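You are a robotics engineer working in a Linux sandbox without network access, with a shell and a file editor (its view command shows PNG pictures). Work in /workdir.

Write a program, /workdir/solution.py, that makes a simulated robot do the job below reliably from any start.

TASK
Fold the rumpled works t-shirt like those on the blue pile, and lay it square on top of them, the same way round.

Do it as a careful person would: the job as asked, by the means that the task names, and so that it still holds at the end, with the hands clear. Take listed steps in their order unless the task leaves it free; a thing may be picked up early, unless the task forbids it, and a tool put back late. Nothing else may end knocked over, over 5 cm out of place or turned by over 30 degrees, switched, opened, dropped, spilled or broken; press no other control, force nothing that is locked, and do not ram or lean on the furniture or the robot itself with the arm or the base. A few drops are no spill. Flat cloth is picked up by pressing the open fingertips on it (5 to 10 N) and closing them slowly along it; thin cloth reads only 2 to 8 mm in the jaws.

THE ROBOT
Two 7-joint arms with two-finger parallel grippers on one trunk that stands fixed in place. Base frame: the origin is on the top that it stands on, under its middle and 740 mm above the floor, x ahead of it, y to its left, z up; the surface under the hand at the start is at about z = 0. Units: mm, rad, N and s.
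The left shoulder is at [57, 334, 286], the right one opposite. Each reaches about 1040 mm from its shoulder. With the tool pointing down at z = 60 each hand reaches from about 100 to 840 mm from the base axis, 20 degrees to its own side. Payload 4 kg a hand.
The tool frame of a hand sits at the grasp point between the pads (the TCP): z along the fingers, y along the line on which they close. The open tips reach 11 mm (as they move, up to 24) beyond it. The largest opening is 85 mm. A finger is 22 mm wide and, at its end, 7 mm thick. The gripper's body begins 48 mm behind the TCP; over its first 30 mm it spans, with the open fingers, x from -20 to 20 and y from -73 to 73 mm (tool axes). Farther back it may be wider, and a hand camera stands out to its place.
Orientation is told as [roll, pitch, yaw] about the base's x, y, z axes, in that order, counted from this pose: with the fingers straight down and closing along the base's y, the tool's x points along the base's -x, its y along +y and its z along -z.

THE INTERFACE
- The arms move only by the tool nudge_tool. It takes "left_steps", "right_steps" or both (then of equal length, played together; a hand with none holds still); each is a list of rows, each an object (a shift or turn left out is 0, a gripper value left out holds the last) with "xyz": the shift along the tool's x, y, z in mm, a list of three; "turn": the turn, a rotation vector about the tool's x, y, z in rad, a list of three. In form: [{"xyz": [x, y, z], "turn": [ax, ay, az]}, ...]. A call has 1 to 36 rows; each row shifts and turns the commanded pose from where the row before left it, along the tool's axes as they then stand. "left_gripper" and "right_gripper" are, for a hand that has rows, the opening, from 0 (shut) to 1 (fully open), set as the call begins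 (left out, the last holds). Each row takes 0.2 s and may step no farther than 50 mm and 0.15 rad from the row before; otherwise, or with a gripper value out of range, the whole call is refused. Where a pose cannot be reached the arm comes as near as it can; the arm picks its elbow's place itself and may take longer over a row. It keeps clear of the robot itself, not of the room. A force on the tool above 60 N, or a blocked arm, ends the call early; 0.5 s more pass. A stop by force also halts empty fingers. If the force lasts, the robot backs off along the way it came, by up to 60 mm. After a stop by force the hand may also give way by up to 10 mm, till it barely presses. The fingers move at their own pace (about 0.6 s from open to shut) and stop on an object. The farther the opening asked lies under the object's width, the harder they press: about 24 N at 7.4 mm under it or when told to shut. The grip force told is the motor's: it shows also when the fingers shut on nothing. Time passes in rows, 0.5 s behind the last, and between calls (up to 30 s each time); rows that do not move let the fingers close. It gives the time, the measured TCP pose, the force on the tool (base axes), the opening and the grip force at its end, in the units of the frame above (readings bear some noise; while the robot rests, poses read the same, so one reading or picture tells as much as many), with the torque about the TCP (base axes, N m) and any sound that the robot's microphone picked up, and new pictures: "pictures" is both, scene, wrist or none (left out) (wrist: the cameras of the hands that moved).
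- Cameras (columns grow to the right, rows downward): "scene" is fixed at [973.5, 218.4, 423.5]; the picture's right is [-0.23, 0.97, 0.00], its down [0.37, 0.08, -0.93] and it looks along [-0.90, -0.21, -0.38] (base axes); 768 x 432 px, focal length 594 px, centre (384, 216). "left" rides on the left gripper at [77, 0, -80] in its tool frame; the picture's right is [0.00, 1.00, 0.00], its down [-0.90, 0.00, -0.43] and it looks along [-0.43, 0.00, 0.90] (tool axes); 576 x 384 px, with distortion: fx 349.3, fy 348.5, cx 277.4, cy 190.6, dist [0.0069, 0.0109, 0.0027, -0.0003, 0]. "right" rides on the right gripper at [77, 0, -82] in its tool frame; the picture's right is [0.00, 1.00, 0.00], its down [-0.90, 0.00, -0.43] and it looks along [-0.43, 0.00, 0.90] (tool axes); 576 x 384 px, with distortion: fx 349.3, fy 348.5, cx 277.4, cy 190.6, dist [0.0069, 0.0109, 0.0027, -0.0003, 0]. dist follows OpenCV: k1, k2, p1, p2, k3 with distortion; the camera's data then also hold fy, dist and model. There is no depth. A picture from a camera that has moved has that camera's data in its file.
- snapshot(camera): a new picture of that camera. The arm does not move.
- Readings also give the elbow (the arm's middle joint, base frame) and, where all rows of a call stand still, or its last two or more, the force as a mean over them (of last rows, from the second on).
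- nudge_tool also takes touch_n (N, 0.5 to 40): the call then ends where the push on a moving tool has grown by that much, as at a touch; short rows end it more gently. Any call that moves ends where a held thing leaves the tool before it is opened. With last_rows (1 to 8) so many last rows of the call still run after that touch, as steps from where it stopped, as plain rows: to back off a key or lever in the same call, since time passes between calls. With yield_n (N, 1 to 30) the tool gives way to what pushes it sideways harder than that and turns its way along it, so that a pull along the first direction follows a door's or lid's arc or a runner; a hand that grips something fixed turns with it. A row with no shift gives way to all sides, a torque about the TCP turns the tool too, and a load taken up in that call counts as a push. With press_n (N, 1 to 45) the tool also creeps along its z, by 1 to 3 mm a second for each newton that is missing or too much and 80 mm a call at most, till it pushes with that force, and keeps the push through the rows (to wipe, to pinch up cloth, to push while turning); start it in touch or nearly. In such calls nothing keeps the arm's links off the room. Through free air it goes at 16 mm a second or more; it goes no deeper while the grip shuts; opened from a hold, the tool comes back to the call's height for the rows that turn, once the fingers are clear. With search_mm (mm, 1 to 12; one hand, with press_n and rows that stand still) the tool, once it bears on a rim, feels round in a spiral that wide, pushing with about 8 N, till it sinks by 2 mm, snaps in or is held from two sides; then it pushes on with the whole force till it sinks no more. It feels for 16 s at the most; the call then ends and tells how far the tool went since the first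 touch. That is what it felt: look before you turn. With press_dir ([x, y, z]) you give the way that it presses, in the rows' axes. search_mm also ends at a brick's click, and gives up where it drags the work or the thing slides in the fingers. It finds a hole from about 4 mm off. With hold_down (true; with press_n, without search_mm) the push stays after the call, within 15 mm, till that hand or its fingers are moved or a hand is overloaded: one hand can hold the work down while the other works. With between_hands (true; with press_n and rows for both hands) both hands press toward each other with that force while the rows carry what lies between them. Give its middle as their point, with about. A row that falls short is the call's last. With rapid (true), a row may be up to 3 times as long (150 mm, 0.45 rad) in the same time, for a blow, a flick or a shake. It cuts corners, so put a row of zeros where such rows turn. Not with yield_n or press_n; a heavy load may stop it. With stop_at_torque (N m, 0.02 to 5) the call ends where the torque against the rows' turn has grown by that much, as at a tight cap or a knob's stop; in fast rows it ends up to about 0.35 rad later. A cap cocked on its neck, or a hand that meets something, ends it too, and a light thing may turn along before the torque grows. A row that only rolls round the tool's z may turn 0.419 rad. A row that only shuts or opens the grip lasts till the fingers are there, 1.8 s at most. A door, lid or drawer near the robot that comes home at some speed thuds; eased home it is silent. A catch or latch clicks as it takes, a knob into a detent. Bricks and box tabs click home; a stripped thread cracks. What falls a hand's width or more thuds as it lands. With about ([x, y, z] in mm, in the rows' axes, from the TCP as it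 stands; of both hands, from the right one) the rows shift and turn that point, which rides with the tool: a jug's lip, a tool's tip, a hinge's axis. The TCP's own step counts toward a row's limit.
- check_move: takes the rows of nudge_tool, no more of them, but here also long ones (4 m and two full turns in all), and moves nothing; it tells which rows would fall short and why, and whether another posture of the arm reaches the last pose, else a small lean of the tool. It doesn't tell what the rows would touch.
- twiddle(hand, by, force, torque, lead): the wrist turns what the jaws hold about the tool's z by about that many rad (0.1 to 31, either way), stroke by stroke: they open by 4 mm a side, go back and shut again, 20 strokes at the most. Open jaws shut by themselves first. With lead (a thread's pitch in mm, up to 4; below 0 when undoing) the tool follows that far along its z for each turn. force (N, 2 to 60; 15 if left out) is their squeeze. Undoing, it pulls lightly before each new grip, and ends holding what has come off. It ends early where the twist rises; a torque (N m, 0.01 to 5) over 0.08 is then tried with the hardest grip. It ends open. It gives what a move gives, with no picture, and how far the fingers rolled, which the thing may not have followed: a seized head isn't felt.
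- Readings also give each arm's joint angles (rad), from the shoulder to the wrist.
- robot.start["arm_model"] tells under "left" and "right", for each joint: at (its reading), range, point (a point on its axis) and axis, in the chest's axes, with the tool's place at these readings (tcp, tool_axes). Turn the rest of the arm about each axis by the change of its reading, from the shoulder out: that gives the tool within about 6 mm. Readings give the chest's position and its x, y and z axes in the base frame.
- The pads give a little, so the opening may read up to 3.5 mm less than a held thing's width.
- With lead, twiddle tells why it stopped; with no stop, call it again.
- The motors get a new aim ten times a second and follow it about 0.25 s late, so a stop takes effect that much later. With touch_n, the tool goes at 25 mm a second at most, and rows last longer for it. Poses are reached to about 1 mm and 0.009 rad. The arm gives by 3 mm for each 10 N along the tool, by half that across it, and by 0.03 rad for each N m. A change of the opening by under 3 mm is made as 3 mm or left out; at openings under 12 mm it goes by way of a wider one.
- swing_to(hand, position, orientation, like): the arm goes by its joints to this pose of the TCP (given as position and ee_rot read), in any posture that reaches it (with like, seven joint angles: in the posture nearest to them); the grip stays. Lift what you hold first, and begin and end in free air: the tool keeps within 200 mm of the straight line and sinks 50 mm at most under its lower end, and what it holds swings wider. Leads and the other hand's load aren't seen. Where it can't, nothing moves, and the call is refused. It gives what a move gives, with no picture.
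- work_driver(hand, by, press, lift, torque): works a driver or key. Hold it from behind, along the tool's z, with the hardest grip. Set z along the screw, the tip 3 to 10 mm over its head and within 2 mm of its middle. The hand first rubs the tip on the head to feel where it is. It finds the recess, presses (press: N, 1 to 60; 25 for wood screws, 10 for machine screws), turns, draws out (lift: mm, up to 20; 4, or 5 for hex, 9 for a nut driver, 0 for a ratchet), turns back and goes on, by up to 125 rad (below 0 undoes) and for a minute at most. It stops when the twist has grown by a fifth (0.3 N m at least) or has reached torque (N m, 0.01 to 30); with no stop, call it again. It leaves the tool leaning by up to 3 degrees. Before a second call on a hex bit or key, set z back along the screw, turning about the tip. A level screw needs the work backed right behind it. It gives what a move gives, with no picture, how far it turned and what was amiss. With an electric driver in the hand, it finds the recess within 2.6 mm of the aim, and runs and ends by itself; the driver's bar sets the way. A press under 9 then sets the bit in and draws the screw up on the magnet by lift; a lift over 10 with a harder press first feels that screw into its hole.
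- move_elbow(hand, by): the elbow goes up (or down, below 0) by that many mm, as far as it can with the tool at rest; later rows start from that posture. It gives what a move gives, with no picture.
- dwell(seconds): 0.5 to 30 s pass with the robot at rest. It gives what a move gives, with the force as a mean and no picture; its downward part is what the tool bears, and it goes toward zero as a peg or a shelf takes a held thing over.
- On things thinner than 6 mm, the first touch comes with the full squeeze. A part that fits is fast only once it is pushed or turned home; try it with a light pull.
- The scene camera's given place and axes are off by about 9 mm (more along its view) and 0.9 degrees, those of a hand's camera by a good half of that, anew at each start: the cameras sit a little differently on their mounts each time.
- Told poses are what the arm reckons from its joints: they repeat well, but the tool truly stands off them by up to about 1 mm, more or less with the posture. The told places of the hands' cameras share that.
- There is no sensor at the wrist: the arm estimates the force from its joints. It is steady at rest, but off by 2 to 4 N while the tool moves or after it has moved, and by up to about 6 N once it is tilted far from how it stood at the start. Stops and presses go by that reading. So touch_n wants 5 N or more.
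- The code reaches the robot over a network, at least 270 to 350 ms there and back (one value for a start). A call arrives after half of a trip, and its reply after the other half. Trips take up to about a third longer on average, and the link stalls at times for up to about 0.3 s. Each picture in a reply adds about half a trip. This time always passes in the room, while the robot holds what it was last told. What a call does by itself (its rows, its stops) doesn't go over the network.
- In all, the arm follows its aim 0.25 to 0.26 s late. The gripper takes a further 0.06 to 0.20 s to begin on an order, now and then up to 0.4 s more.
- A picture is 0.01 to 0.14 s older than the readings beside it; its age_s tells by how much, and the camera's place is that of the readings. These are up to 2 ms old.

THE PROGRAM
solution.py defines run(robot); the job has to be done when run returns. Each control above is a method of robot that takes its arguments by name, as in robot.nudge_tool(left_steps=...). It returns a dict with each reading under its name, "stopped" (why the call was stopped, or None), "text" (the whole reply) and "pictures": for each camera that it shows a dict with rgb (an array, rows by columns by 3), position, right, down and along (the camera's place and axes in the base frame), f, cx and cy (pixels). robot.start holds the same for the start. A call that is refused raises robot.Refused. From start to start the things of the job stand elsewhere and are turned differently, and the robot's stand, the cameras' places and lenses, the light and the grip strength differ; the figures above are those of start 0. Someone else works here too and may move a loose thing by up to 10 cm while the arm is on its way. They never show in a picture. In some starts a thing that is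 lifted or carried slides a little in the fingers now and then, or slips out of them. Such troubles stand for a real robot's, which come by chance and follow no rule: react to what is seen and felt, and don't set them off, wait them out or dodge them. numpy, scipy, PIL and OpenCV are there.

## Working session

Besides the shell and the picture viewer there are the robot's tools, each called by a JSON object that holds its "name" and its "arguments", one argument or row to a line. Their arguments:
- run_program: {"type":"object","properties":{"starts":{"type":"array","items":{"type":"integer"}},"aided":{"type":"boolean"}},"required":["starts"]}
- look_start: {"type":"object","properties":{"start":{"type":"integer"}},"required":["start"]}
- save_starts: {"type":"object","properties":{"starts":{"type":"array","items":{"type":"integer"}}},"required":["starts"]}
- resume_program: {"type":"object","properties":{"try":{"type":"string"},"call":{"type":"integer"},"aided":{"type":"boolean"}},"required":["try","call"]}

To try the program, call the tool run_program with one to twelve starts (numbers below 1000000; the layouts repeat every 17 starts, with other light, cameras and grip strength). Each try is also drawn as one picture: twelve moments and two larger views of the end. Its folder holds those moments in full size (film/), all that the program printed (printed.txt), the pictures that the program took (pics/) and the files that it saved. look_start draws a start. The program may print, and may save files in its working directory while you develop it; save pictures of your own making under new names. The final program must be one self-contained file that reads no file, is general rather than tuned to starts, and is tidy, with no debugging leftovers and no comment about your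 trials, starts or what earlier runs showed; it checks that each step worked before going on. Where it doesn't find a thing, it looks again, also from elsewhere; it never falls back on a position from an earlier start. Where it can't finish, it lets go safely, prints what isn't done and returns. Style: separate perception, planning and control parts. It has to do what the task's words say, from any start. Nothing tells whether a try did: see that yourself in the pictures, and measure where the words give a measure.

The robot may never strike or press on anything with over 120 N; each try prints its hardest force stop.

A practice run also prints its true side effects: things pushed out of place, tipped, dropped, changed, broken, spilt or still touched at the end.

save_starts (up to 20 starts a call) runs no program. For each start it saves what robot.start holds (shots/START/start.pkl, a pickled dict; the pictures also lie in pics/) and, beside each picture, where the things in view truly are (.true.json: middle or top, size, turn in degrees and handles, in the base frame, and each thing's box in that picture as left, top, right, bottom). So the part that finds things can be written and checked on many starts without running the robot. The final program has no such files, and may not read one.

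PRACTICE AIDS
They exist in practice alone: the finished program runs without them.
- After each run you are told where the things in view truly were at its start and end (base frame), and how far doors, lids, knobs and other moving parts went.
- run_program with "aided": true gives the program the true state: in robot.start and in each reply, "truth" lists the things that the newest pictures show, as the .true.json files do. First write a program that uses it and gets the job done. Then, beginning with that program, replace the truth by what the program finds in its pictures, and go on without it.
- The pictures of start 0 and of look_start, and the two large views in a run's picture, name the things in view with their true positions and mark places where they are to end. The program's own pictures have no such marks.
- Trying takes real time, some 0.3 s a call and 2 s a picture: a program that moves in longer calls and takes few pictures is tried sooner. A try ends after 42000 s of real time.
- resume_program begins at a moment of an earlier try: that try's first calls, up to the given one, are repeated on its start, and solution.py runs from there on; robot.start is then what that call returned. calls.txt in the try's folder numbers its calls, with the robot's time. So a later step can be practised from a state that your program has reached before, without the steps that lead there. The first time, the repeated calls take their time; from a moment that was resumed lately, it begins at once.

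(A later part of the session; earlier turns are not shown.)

```bash
cd /workdir; ls; ls runs; cat lib.py
```

```text
__pycache__
dry.py
dry2.py
kin.py
lib.py
mont.py
pics
runs
shots
solution.py
start0
tmp
view.py
002_start1
003_start2
004_start2
005_start2
006_start0
006_start2
006_start3
006_start5
007_start0
007_start10
007_start14
007_start2
007_start3
007_start5
007_start6
007_start8
import numpy as np, cv2, pickle, time
from scipy.spatial.transform import Rotation as Rot, Slerp
np.set_printoptions(suppress=True,linewidth=200)
R0=np.diag([-1.,1,-1])
HANDS=('left','right')
Z=np.array([0,0,1.]); X=np.array([1.,0,0]); Y=np.array([0,1.,0])
def ori(roll=0,pitch=0,yaw=0):
    return Rot.from_euler('xyz',[roll,pitch,yaw]).as_matrix()@R0
def O(roll=0,pitch=0,yaw=0): return ori(*np.radians([roll,pitch,yaw]))
def L(lean,yaw,heading=0):
    ax=np.array([np.sin(np.radians(heading)),-np.cos(np.radians(heading)),0])
    return Rot.from_rotvec(ax*np.radians(lean)).as_matrix()@O(0,0,yaw)
def truth(b):
    t=b.last.get('truth')
    if isinstance(t,dict): t=t.get('things',t)
    return t
def tshirt(b):
    for u in truth(b) or []:
        if u['name']=='works t-shirt': return u
CENTRES={0:(460,43),1:(313,13),2:(434,-26),3:(476,-84),4:(325,-102),5:(457,116),6:(427,-88),7:(316,-66),8:(492,-51),9:(366,43),10:(426,56),11:(353,-70),12:(347,38),13:(370,29),14:(399,-7),15:(359,-67),16:(415,-66)}
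EDGE={k:685 for k in (0,2,3,5,6,8,10)}; EDGE.update({k:585 for k in (1,4,7,9,11,15)}); EDGE.update({k:635 for k in (12,13,14,16)})
PILEY={0:524,1:474,2:424,3:374,4:374,5:524,6:374,7:374,8:424,9:524,10:524,11:374,12:474,13:474,14:474,15:374,16:424}
def which(b):
    c=tshirt(b)['centre']
    return min(CENTRES,key=lambda k:np.hypot(CENTRES[k][0]-c[0],CENTRES[k][1]-c[1]))
def brief(b,tag=''):
    l=b.last
    print('%d %s t=%.1f %s'%(b.n,tag,l['t'],time.strftime('%H:%M:%S')),l['stopped'] or '',*['| %s %s F%d w%.1f g%.0f'%(h[0],np.round(l[h+'_position']).astype(int).tolist(),l[h+'_wrist_force'][2],l[h+'_grip_width'],l[h+'_finger_force']) for h in HANDS])
    for k in l:
        if not (k.startswith('left_') or k.startswith('right_') or 'joints allow' in k or k in ('t','text','stopped','truth','pictures','chest position','chest axes','arm_model')): print('    !!',k,l[k])
def cloth(b):
    s=tshirt(b)
    if s: print('      cloth',np.array(s['own_corners']).astype(int).tolist(),'neck',s['neck'],'open',s['lies_open'],'top',s['top_z'])
    return s
def timed(cur,ways,step=45,turn=0.14,acc=15):
    """ways: hand -> list of (p,R). Returns hand -> rows of poses, easing in and out"""
    hands=list(ways); K=len(ways[hands[0]]); nodes={h:[cur[h]] for h in hands}; T=[0]
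    for i in range(K):
        d=1e-6
        for h in hands:
            p,R=nodes[h][-1]; q,Q=ways[h][i]
            q=p if q is None else np.array(q,float); Q=R if Q is None else Q
            nodes[h].append((q,Q))
            d=max(d,np.linalg.norm(q-p)/step,Rot.from_matrix(R.T@Q).magnitude()/turn)
        T.append(T[-1]+d)
    a=acc/step; n=1
    while True:
        k=np.arange(1,n+1); v=np.minimum(1,np.minimum(k*a,(n+1-k)*a))
        if v.sum()>=T[-1]-1e-9: break
        n+=1
    s=np.minimum(np.cumsum(v)/v.sum()*T[-1],T[-1]); out={}
    for h in hands:
        P=np.array([p for p,R in nodes[h]]); Rs=Slerp(T,Rot.from_matrix([R for p,R in nodes[h]]))(s).as_matrix()
        out[h]=[(np.array([np.interp(t,T,P[:,j]) for j in range(3)]),R) for t,R in zip(s,Rs)]
    return out
class Bot:
    def __init__(s,robot):
        s.r=robot; s.last=robot.start; s.n=0; s.cmd={h:s.pose(h) for h in HANDS}
    def pose(s,h):
        return np.array(s.last[h+'_position'],float), ori(*s.last[h+'_ee_rot'])
    def rows(s,h,poses):
        p,R=s.cmd[h]; out=[]
        for q,Q in poses:
            out.append({'xyz':[float(v) for v in R.T@(q-p)],'turn':[float(v) for v in Rot.from_matrix(R.T@Q).as_rotvec()]})
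            p,R=q,Q
        return out
    def play(s,paths,tag='',**kw):
        n=len(next(iter(paths.values())))
        pics=kw.pop('pictures',None)
        for a in range(0,n,36):
            args={h+'_steps':s.rows(h,paths[h][a:a+36]) for h in paths}
            if pics and a+36>=n: args['pictures']=pics
            s.last=s.r.nudge_tool(**args,**kw); s.n+=1
            bad=s.last['stopped'] or any('out of reach' in k for k in s.last)
            for h in paths:
                s.cmd[h]=s.pose(h) if bad or 'press_n' in kw else paths[h][a:a+36][-1]
            if bad: break
        brief(s,tag)
        return s.last
    def go(s,left=None,right=None,step=45,turn=0.14,acc=15,tag='',hold=0,**kw):
        ways={h:(w if isinstance(w,list) else [w]) for h,w in (('left',left),('right',right)) if w is not None}
        paths=timed(s.cmd,ways,step,turn,acc)
        for h in paths: paths[h]+=[paths[h][-1]]*hold
        return s.play(paths,tag=tag,**kw)
    def still(s,hands,n=2,tag='',**kw):
        return s.play({h:[s.cmd[h]]*n for h in hands},tag=tag,**kw)
    def snap(s,cam):
        r=s.r.snapshot(camera=cam); s.n+=1
        return r['pictures'][cam]
SH={'left':np.array([60,330,286.]),'right':np.array([60,-330,286.])}
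def wrist_ok(h,p,zt,far=712,near=285,j6=1.88):
    w=p-309*zt-SH[h]; d=np.linalg.norm(w)
    if not near<=d<=far: return False
    r=p[:2]-SH[h][:2]; e=np.r_[r/np.linalg.norm(r),0]
    a=np.arctan2(w[2],w@e); fore=a-np.arccos(np.clip((d*d+314.4**2-420.8**2)/(2*d*314.4),-1,1))
    f=e*np.cos(fore)+Z*np.sin(fore)
    return np.arccos(np.clip(f@zt,-1,1))<=j6
def free(h,p,yaw,pref=0):
    p=np.array(p,float); r=p-SH[h]; hd=np.degrees(np.arctan2(r[1],r[0]))
    for lean in sorted(range(-40,91,1),key=lambda v:abs(v-pref)):
        R=L(lean,yaw,hd)
        if wrist_ok(h,p,R[:,2]): return p,R
    print('no lean for',h,p); return p,L(80,yaw,hd)
def ext(w): return float(np.interp(w,[0,16,30,43,50,60,70,85],[24,23.8,23,21.5,20.3,18.3,15.8,11]))
def table_pose(h,g,yaw,zc):
    """tool over g closing along heading yaw+90, tilted about the closing line only if it must"""
    for lean in sorted(range(-40,41,2),key=abs):
        R=L(lean,yaw,yaw); th=np.radians(lean); d=np.array([np.cos(np.radians(yaw)),np.sin(np.radians(yaw)),0])
        p=np.r_[g[:2],0]-d*(24*np.sin(th)-6*np.sign(th))+Z*(zc-24*(1-np.cos(th))+11*abs(np.sin(th)))
        if wrist_ok(h,p,R[:,2],near=268): return p,R
    print('no table pose',h,g); return np.r_[g[:2],zc],O(0,0,yaw)
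def project(p,Xs):
    d=np.asarray(Xs,float)-p['position']; z=d@p['along']; z=np.where(z>1,z,np.nan); x=d@p['right']/z; y=d@p['down']/z
    if 'dist' in p:
        k1,k2,p1,p2,k3=p['dist']; r=x*x+y*y; g=1+r*(k1+r*(k2+r*k3))
        x,y=x*g+2*p1*x*y+p2*(r+2*x*x), y*g+p1*(r+2*y*y)+2*p2*x*y
    return np.stack([p['cx']+p['f']*x,p['cy']+p.get('fy',p['f'])*y],-1)
GX=np.arange(50,800,2.); GY=np.arange(-650,750,2.)
def bluemask(p,z,off=(0,0)):
    A,B=np.meshgrid(GX+off[0],GY+off[1],indexing='ij'); uv=np.nan_to_num(project(p,np.stack([A,B,np.full_like(A,z)],-1)),nan=-99).astype(np.float32)
    im=cv2.remap(p['rgb'],uv[...,0],uv[...,1],cv2.INTER_LINEAR).astype(np.float32)
    m=((im[...,2]-im[...,0])/(im[...,2]+im[...,0]+20)>0.12).astype(np.uint8)
    return cv2.morphologyEx(m,cv2.MORPH_OPEN,np.ones((3,3),np.uint8))
def blob(m,seed):
    n,lab,st,ce=cv2.connectedComponentsWithStats(m)
    best=min((i for i in range(1,n) if st[i,4]>5000),key=lambda i:np.hypot(GX[0]+2*ce[i,1]-seed[0],GY[0]+2*ce[i,0]-seed[1]))
    cs,_=cv2.findContours((lab==best).astype(np.uint8),cv2.RETR_EXTERNAL,cv2.CHAIN_APPROX_NONE)
    c=max(cs,key=len)[:,0]; return np.c_[GX[c[:,1]],GY[c[:,0]]]
def edge(c,axis,at,sign,w=10):
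    s=c[np.abs(c[:,1-axis]-at)<=w]
    return sign*np.max(sign*s[:,axis])
```

```bash
cd /workdir; cat solution.py; cat dry2.py
```

```text
import sys; sys.path.insert(0,'/workdir')
from lib import *
FAST=dict(step=49,turn=0.149,acc=49)
SG={'left':1,'right':-1}
def frame(b):
    c=np.array(tshirt(b)['own_corners'],float); c[:,2]=0
    u=c[0]-c[1]; u/=np.linalg.norm(u); v=np.array([u[1],-u[0],0]); a=np.degrees(np.arctan2(v[1],v[0]))
    return c,u,v,a
def route(pts,yaw,n=4):
    """pts: hand -> list of points; straight legs, lean chosen along the way"""
    out={}
    for h,P in pts.items():
        P=np.array(P,float); Q=[P[0]]+[P[i]+(P[i+1]-P[i])*k/n for i in range(len(P)-1) for k in range(1,n+1)]
        out[h]=[free(h,q,yaw[h]) for q in Q]
    return out
def pinch(b,G,yaw,op,plies,tag):
    """G: hand -> xy"""
    th=(plies-2)*0.9
    P={h:table_pose(h,G[h],yaw[h],ext(op[h])+0.7+th) for h in G}
    b.go(**{h:[(P[h][0]+Z*260,P[h][1]) if b.cmd[h][0][2]>300 else (P[h][0]+Z*110,P[h][1]),(P[h][0]+Z*110,P[h][1])] for h in G},**FAST,**{h+'_gripper':op[h]/85 for h in G},pictures='wrist',tag=tag+' over')
    b.go(**{h:P[h] for h in G},acc=16,tag=tag+' down')
    b.play({h:[(P[h][0]+Z*(22.3-ext(op[h]))*i/3,P[h][1]) for i in range(4)] for h in G},**{h+'_gripper':0 for h in G},tag=tag+' grip')
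    return {h:b.cmd[h][0].copy() for h in G}
def letgo(b,away,op=0.35):
    P=dict(b.cmd)
    b.play({h:[P[h]]*2+[(P[h][0]+np.array(away)*f+Z*z,P[h][1]) for f,z in ((0.5,4),(1,15),(1.2,50),(1.2,95))] for h in HANDS},left_gripper=op,right_gripper=op,tag='release')
def run(robot):
    b=Bot(robot); k=which(b); E=EDGE[k]; brief(b,'start %d'%k)
    var={0:(75,0,'fold'),2:(130,0,'fold'),3:(190,0,'fold'),5:(75,1,'collar'),6:(130,0,'collar'),8:(190,0,'collar'),10:(130,1,'fold'),14:(75,0,'collar'),16:(190,1,'fold'),9:(100,0,'fold'),11:(130,1,'collar'),15:(160,0,'fold')}[k]
    nearoff,quick,carry=var; print(var)
    PX,PY=E-208.5,PILEY[k]; yc=-95; x0=min(E-372,260)
    c,u,v,a=frame(b); nk=np.array(tshirt(b)['neck']); nk[2]=0
    LOOK=([x0+20,-60,580],L(25,-180)); PARK=([380,400,420],L(10,180))
    b.go(left=([420,330,330],O(0,0,90)),right=([420,-150,330],O(0,0,-90)),**FAST,pictures='wrist',tag='survey')
    b.go(left=[([400,330,400],O(0,0,180)),([280,400,580],L(25,180))],right=[([400,-100,400],O(0,0,-180)),LOOK],**FAST,hold=1,pictures='wrist',tag='survey')
    con=blob(bluemask(b.last['pictures']['right'],2),(c[0]+c[1])[:2]/2+[80,0]); errs=[]
    for q,d in ((c[0],u-v),(c[1],-u-v)):
        s=con[np.linalg.norm(con-q[:2],axis=1)<30]
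        if len(s): errs.append(s[np.argmax(s@d[:2])]-q[:2])
    off=np.mean(errs,axis=0) if errs else np.zeros(2); print('offset',errs)
    def look(z,seed):
        b.go(left=[(b.cmd['left'][0]+[0,60,100],None),PARK],right=[(b.cmd['right'][0]+[0,-30,100],None),LOOK],**FAST,hold=1,left_gripper=1,right_gripper=1,pictures='both',tag='look'); cloth(b)
        return blob(bluemask(b.last['pictures']['right'],z,off),seed)
    # neck
    g=nk+v*12-u*18
    b.go(right=[(g+Z*300,O(0,0,a-180)),(g+Z*110,None)],left=[([400,380,400],O(0,0,135)),free('left',c[0]+Z*300+Y*80+X*60,90+a)],**FAST,right_gripper=1,left_gripper=0.6,pictures='wrist',tag='over neck')
    b.go(right=(g+Z*30,None),acc=30,tag='down')
    b.still(['right'],2,right_gripper=0,tag='grip')
    b.go(right=[(g+Z*130+v*60,None),(g+Z*165+v*180,None),(g+Z*120+v*290,None)],acc=25,tag='carry')
    p=b.cmd['right'][0]
    b.go(right=[(p+Z*10,None),(p+Z*130-u*80,O(0,0,a-150)),(c[1]+Z*250,O(0,0,a-90))],left=[(None,None),(None,None),free('left',c[0]+Z*250,90+a)],right_gripper=0.6,acc=14,pictures='both',tag='drop'); cloth(b)
    c,u,v,a=frame(b)
    P=pinch(b,{'left':c[0]-u*20+v*14,'right':c[1]+u*20+v*14},{'left':90+a,'right':a-90},{'left':50,'right':50},2,'hem')
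    yaw={'left':90,'right':-90}
    def both(pts): return {h:[[x,yc+SG[h]*226,z] for x,z in pts] for h in HANDS}
    w=both([(380,400),(380,730),(x0-10,725)])
    b.go(**route({h:[P[h]+Z*100]+w[h] for h in HANDS},yaw),tag='lift',hold=3); cloth(b)
    b.go(**route(both([(x0-10,725),(x0+90,620),(x0+372,345),(x0+350,290),(x0+200,170),(x0+78,42)]),yaw),tag='half',pictures='both'); cloth(b)
    letgo(b,[-15,0,0])
    con=look(8,(x0+180,yc))
    xf=edge(con,0,yc+150,1); xn=con[np.abs(con[:,1]-yc)<130][:,0].min(); ye=edge(con,1,xf-20,1); yr=edge(con,1,xf-20,-1); ym=(ye+yr)/2
    print('H: neck',xn,'fold',xf,'sides',ye,yr,'left profile',[(x,edge(con,1,xn+x,1,2)) for x in range(70,350,20)])
    # first side
    xs=xn+nearoff; out=edge(con,1,xs,1); opn=float(np.clip(out+12-(ye-38),50,85))
    yaw={'left':180,'right':-180}
    P=pinch(b,{'left':np.array([xs,ye-38+opn/2]),'right':np.array([xf-28,ye-13])},yaw,{'left':opn,'right':50},4,'side')
    yend=P['right'][1]-128
    def flip(h):
        p=P[h]; f=lambda s,z,l:(np.array([p[0],p[1]+(yend-p[1])*s,z]),L(l,180,90))
        return [f(0.08,62,0),f(0.35,92,8),f(0.7,85,22),f(1,52,35)]
    if quick: b.go(left=flip('left'),right=flip('right'),step=75,turn=0.3,acc=75,rapid=True,tag='flip',pictures='both')
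    else: b.go(left=flip('left'),right=flip('right'),step=35,tag='flip',pictures='both')
    letgo(b,[0,-25,0])
    con=look(15,(x0+180,yc))
    xf=edge(con,0,ym+60,1); y1=edge(con,1,xf-35,1); y2=edge(con,1,xn+70,1); yr=edge(con,1,xf-20,-1)
    print('flap: fold',xf,'left far/near',y1,y2,'right',yr,'profile',[(x,edge(con,1,xn+x,1,2)) for x in range(50,350,20)])
    P=pinch(b,{'left':np.array([xn+68,y2-16]),'right':np.array([xf-32,y1-16])},yaw,{'left':56,'right':56},8,'roll')
    yh=-110; span=P['right'][0]-P['left'][0]
    def side(pts): return {h:[[P[h][0],y,z] for y,z in pts] for h in HANDS}
    w=side([(y1-150,300),(yh+60,530)])
    b.go(**route({h:[P[h]+Z*80]+w[h] for h in HANDS},yaw),tag='lift',hold=2,pictures='both'); cloth(b)
    b.go(**route(side([(yh+60,530),(yh+190,400),(yh+300,295),(yh+270,245),(yh+130,160),(yh+25,58)]),yaw),tag='drape',pictures='both'); cloth(b)
    letgo(b,[0,-15,0])
    con=look(20,(x0+180,yh+143))
    xf=edge(con,0,yh+143,1,80); xn=con[:,0].min(); yl=edge(con,1,xf-50,1); yr=edge(con,1,xf-50,-1); yl2=edge(con,1,xn+80,1); yr2=edge(con,1,xn+80,-1)
    print('packet: x',xn,xf,'far',yl,yr,'near',yl2,yr2)
    yaw={'left':90,'right':-90}
    if carry=='fold':
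        ym=(yl+yr)/2; half=(yl-yr)/2-38
        G={h:np.array([edge(con,0,ym+SG[h]*half,1)-18,ym+SG[h]*half]) for h in HANDS}
        yaw={'left':270,'right':-270}
        b.go(left=([430,250,380],O(0,0,250)),right=([430,-150,380],O(0,0,-250)),**FAST)
        P=pinch(b,G,yaw,{'left':60,'right':60},8,'carry')
        def pile(pts): return {h:[[x,PY+SG[h]*half,z] for x,z in pts] for h in HANDS}
        w=pile([(PX-200,450)])
        b.go(**route({h:[P[h]+Z*70,P[h]+[-130,0,260],P[h]+[-200,60,420]]+w[h] for h in HANDS},yaw),tag='lift',hold=2,pictures='both'); cloth(b)
        b.go(**route(pile([(PX-200,450),(PX-120,360),(PX+60,190),(PX+160,95)]),yaw),tag='lay',pictures='both'); cloth(b)
        letgo(b,[15,0,0])
    else:
        ym=(yl2+yr2)/2; half=(yl2-yr2)/2-30
        G={h:np.array([edge(con,0,ym+SG[h]*half,-1,4)+26,ym+SG[h]*half]) for h in HANDS}
        yaw={'left':270,'right':-270}
        b.go(left=([380,250,380],O(0,0,250)),right=([380,-150,380],O(0,0,-250)),**FAST)
        P=pinch(b,G,yaw,{'left':72,'right':72},6,'carry')
        def pile(pts): return {h:[[x,PY+SG[h]*half,z] for x,z in pts] for h in HANDS}
        w=pile([(PX+190,430)])
        b.go(**route({h:[P[h]+Z*70,P[h]+[130,0,260],P[h]+[200,60,410]]+w[h] for h in HANDS},yaw),tag='lift',hold=2,pictures='both'); cloth(b)
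        b.go(**route(pile([(PX+190,430),(PX+120,345),(PX-40,190),(PX-115,90)]),yaw),tag='lay',pictures='both'); cloth(b)
        letgo(b,[-20,0,0])
    b.go(left=[(b.cmd['left'][0]+[0,0,120],None),([400,PY+80,400],O(0,0,200)),([PX-170,PY,580],L(25,180))],right=[(b.cmd['right'][0]+[0,-80,120],None),([400,0,400],O(0,0,-220)),([400,-100,420],O(0,0,-180))],**FAST,hold=1,left_gripper=1,right_gripper=1,pictures='both',tag='end'); cloth(b)
    print(tshirt(b))
import sys, lib, numpy as np
def rect(x0,x1,y0,y1):
    return np.vstack([np.linspace(a,b,200) for a,b in (((x0,y0),(x1,y0)),((x1,y0),(x1,y1)),((x1,y1),(x0,y1)),((x0,y1),(x0,y0)))])
state={}
def blob(m,seed):
    state['n']=state.get('n',0)+1; n=state['n']; x0=seed[0]-180
    return [rect(0,10,0,10),rect(x0,x0+362,-345,155),rect(x0,x0+362,-320,75),rect(x0,x0+362,-110,176)][(n-1)%4]
lib.blob=blob; lib.bluemask=lambda *a:None
import dry, solution
for k in sys.argv[1:]: print('=====',k); solution.run(dry.Fake(int(k)))
```

```bash
cd /workdir; cat kin.py dry.py view.py mont.py
```

```text
import numpy as np, pickle
from scipy.spatial.transform import Rotation as Rot
from lib import *
class Arm:
    def __init__(s,start,h):
        m=start['arm_model'][h]; s.at=np.array(m['at']); s.rng=np.array(m['range'])
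        s.c=np.array(start['chest position'])
        s.pt=np.array(m['point'])+s.c; s.ax=np.array(m['axis']); s.ax/=np.linalg.norm(s.ax,axis=1)[:,None]
        s.tcp=np.array(m['tcp'])+s.c; s.R=Rot.from_matrix(np.array(m['tool_axes']).T).as_matrix()
    def fk(s,q):
        R=np.eye(3); t=np.zeros(3); P=[];A=[]
        for i in range(7):
            P.append(R@s.pt[i]+t); A.append(R@s.ax[i])
            a=s.ax[i]; th=q[i]-s.at[i]
            K=np.array([[0,-a[2],a[1]],[a[2],0,-a[0]],[-a[1],a[0],0]])
            Q=np.eye(3)+np.sin(th)*K+(1-np.cos(th))*K@K
            t=t+R@(s.pt[i]-Q@s.pt[i]); R=R@Q
        return R@s.tcp+t,R@s.R,np.array(P),np.array(A)
    def ik(s,p,Rg,q,it=60,margin=0.03):
        q=np.array(q,float); lo=s.rng[:,0]+margin; hi=s.rng[:,1]-margin
        for _ in range(it):
            x,R,P,A=s.fk(q)
            e=np.r_[(p-x)/300,Rot.from_matrix(Rg@R.T).as_rotvec()]
            if np.linalg.norm(e)<1e-3: break
            J=np.r_[np.cross(A,x-P).T/300,A.T]
            n=np.linalg.norm(e)
            if n>0.3: e=e*0.3/n
            act=np.ones(7,bool)
            for _ in range(3):
                Ja=J*act
                dq=Ja.T@np.linalg.solve(Ja@Ja.T+1e-3*np.eye(6),e)
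                bad=((q+dq>hi)&(q>=hi-1e-9))|((q+dq<lo)&(q<=lo+1e-9))
                if not (bad&act).any(): break
                act&=~bad
            q=np.clip(q+dq,lo,hi)
        x,R,P,A=s.fk(q)
        return q,np.linalg.norm(p-x),Rot.from_matrix(Rg@R.T).magnitude()
START=pickle.load(open('/workdir/shots/0/start.pkl','rb'))
ARM={h:Arm(START,h) for h in HANDS}
if __name__=='__main__':
    a=ARM['left']
    x,R,P,A=a.fk(np.zeros(7)); print(x,P.round(),A.round(2))
    print(a.fk([-0.176, 0.37, -0.637, 1.028, 0.134, 2.007, 2.738])[0])
    for pitch in (0,-25,-45,-70,-90):
        print('pitch',pitch,'(tool leaning forward); rows z, columns x 150..950, y=250')
        for z in (900,800,700,600,500,400,300,150,10):
            line=''
            for x in range(150,1000,50):
                Rg=Rot.from_euler('y',np.radians(pitch)).as_matrix()@O(0,0,180)
                q,e,r=a.ik(np.array([x,250,z]),Rg,[0.1,0.3,0,1.5,0,1.2,0.])
                line+=' #' if e<2 and r<0.01 else ' .'
            print('%4d'%z,line)
"""kinematics-only stand-in for the robot, to check reach before a real try"""
import sys,json,pickle,importlib
from kin import *
class Fake:
    class Refused(Exception): pass
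    def __init__(s,k):
        s.start=pickle.load(open(f'/workdir/shots/{k}/start.pkl','rb'))
        s.truth=json.load(open(f'/workdir/shots/{k}/pics/000_scene.true.json'))['things']
        s.start['truth']=s.truth; s.q={h:np.array(s.start[h+'_joint angles']) for h in HANDS}
        s.cmd={h:(np.array(s.start[h+'_position']),ori(*s.start[h+'_ee_rot'])) for h in HANDS}; s.t=0; s.w={h:85 for h in HANDS}
    def nudge_tool(s,rapid=False,**kw):
        r=dict(s.start); n=0; links={}
        for h in HANDS:
            rows=kw.get(h+'_steps'); links[h]=[]
            if h+'_gripper' in kw: s.w[h]=max(3,85*kw[h+'_gripper'])
            worst=(0,0,0); dq=0
            for i,row in enumerate(rows or []):
                n=len(rows); assert n<=36
                m=3 if rapid else 1
                assert np.linalg.norm(row['xyz'])<=50*m and np.linalg.norm(row.get('turn',[0]))<=0.15*m,row
                p,R=s.cmd[h]; p=p+R@np.array(row['xyz']); R=R@Rot.from_rotvec(row.get('turn',[0,0,0])).as_matrix(); s.cmd[h]=(p,R)
                q,e,a=ARM[h].ik(p,R,s.q[h],margin=0.01); dq=max(dq,np.abs(q-s.q[h]).max()); s.q[h]=q
                if e+100*a>worst[0]: worst=(e+100*a,i,p.round())
                x,_,P,_=ARM[h].fk(q); links[h].append(np.vstack([P[[1,3,5]],x]))
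            if not rows:
                x,_,P,_=ARM[h].fk(s.q[h]); links[h]=[np.vstack([P[[1,3,5]],x])]*36
            if worst[0]>2: print('   **** %s short'%h,worst,s.q[h].round(2))
            if dq>0.35: print('   ** %s fast joint %.2f'%(h,dq))
            p,R=s.cmd[h]; r[h+'_position']=p.tolist(); r[h+'_ee_rot']=Rot.from_matrix(R@R0).as_euler('xyz').tolist(); r[h+'_grip_width']=s.w[h]; r[h+'_joint angles']=s.q[h].tolist()
        def pts(a): return np.vstack([np.linspace(a[i],a[i+1],12) for i in range(3)])
        d=min(np.linalg.norm(pts(a)[:,None]-pts(b)[None],axis=2).min() for a,b in zip(links['left'],links['right']))
        if d<170: print('   ** arms near %.0f'%d)
        s.t+=n*0.2+0.85; r['t']=s.t; r['truth']=s.truth; return r
    def snapshot(s,camera): return s.start
if __name__=='__main__':
    m=importlib.import_module(sys.argv[1])
    for k in sys.argv[2:]: print('=====',k); m.run(Fake(int(k)))
import numpy as np, cv2, json, sys, glob, os
def load(f):
    p=json.load(open(f.replace('.png','.json'))); p={k:(np.array(v) if isinstance(v,list) else v) for k,v in p.items()}
    p['rgb']=cv2.imread(f)[:,:,::-1].copy(); return p
def project(p,X):
    d=np.asarray(X,float)-p['position']; z=d@p['along']; z=np.where(z>1,z,np.nan); x=d@p['right']/z; y=d@p['down']/z
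    if 'dist' in p:
        k1,k2,p1,p2,k3=p['dist']; r=x*x+y*y; g=1+r*(k1+r*(k2+r*k3))
        x,y=x*g+2*p1*x*y+p2*(r+2*x*x), y*g+p1*(r+2*y*y)+2*p2*x*y
    return np.stack([p['cx']+p['f']*x,p['cy']+p.get('fy',p['f'])*y],-1)
def ortho(p,box=(-100,800,-850,850),res=2.,z=0):
    xs=np.arange(box[1],box[0],-res); ys=np.arange(box[3],box[2],-res)
    X,Y=np.meshgrid(xs,ys,indexing='ij'); uv=np.nan_to_num(project(p,np.stack([X,Y,np.full_like(X,z)],-1)),nan=-99).astype(np.float32)
    return cv2.remap(p['rgb'],uv[...,0],uv[...,1],cv2.INTER_CUBIC)
def grid(im,box,res,st=100):
    im=im.copy(); o=im.copy()
    for x in range(int(np.ceil(box[0]/st))*st,int(box[1]),st):
        r=int(round((box[1]-x)/res)); cv2.line(o,(0,r),(im.shape[1],r),(255,255,0),1); cv2.putText(im,str(x),(2,r-2),0,0.4,(255,0,0),1)
    for y in range(int(np.ceil(box[2]/st))*st,int(box[3]),st):
        c=int(round((box[3]-y)/res)); cv2.line(o,(c,0),(c,im.shape[0]),(255,255,0),1); cv2.putText(im,str(y),(c+2,12),0,0.4,(255,0,0),1)
    return cv2.addWeighted(im,0.75,o,0.25,0)
if __name__=='__main__':
    # view.py x0,x1,y0,y1 res z cols files
    box=[float(v) for v in sys.argv[1].split(',')]; res=float(sys.argv[2]); z=float(sys.argv[3]); cols=int(sys.argv[4])
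    ims=[]
    for f in sys.argv[5:]:
        im=grid(ortho(load(f),box,res,z),box,res); cv2.putText(im,'/'.join(f.split('/')[-3::2]),(40,im.shape[0]-6),0,0.45,(255,0,0),1); ims.append(im)
    while len(ims)%cols: ims.append(ims[0]*0)
    cv2.imwrite('/workdir/tmp/m.png',np.vstack([np.hstack(ims[i:i+cols]) for i in range(0,len(ims),cols)])[:,:,::-1])
import sys,glob,os
from PIL import Image, ImageDraw
def mont(files,out,cols=3,w=576):
    ims=[Image.open(f).convert('RGB') for f in files]
    ims=[i.resize((w,int(i.height*w/i.width))) for i in ims]
    h=max(i.height for i in ims); rows=(len(ims)+cols-1)//cols
    W=Image.new('RGB',(w*cols,h*rows))
    for k,(i,f) in enumerate(zip(ims,files)):
        ImageDraw.Draw(i).text((3,3),os.path.basename(f),fill=(255,255,0))
        W.paste(i,(k%cols*w,k//cols*h))
    W.save(out)
if __name__=='__main__':
    mont(sys.argv[3:],'/workdir/tmp/m.png',int(sys.argv[1]),int(sys.argv[2]))
```

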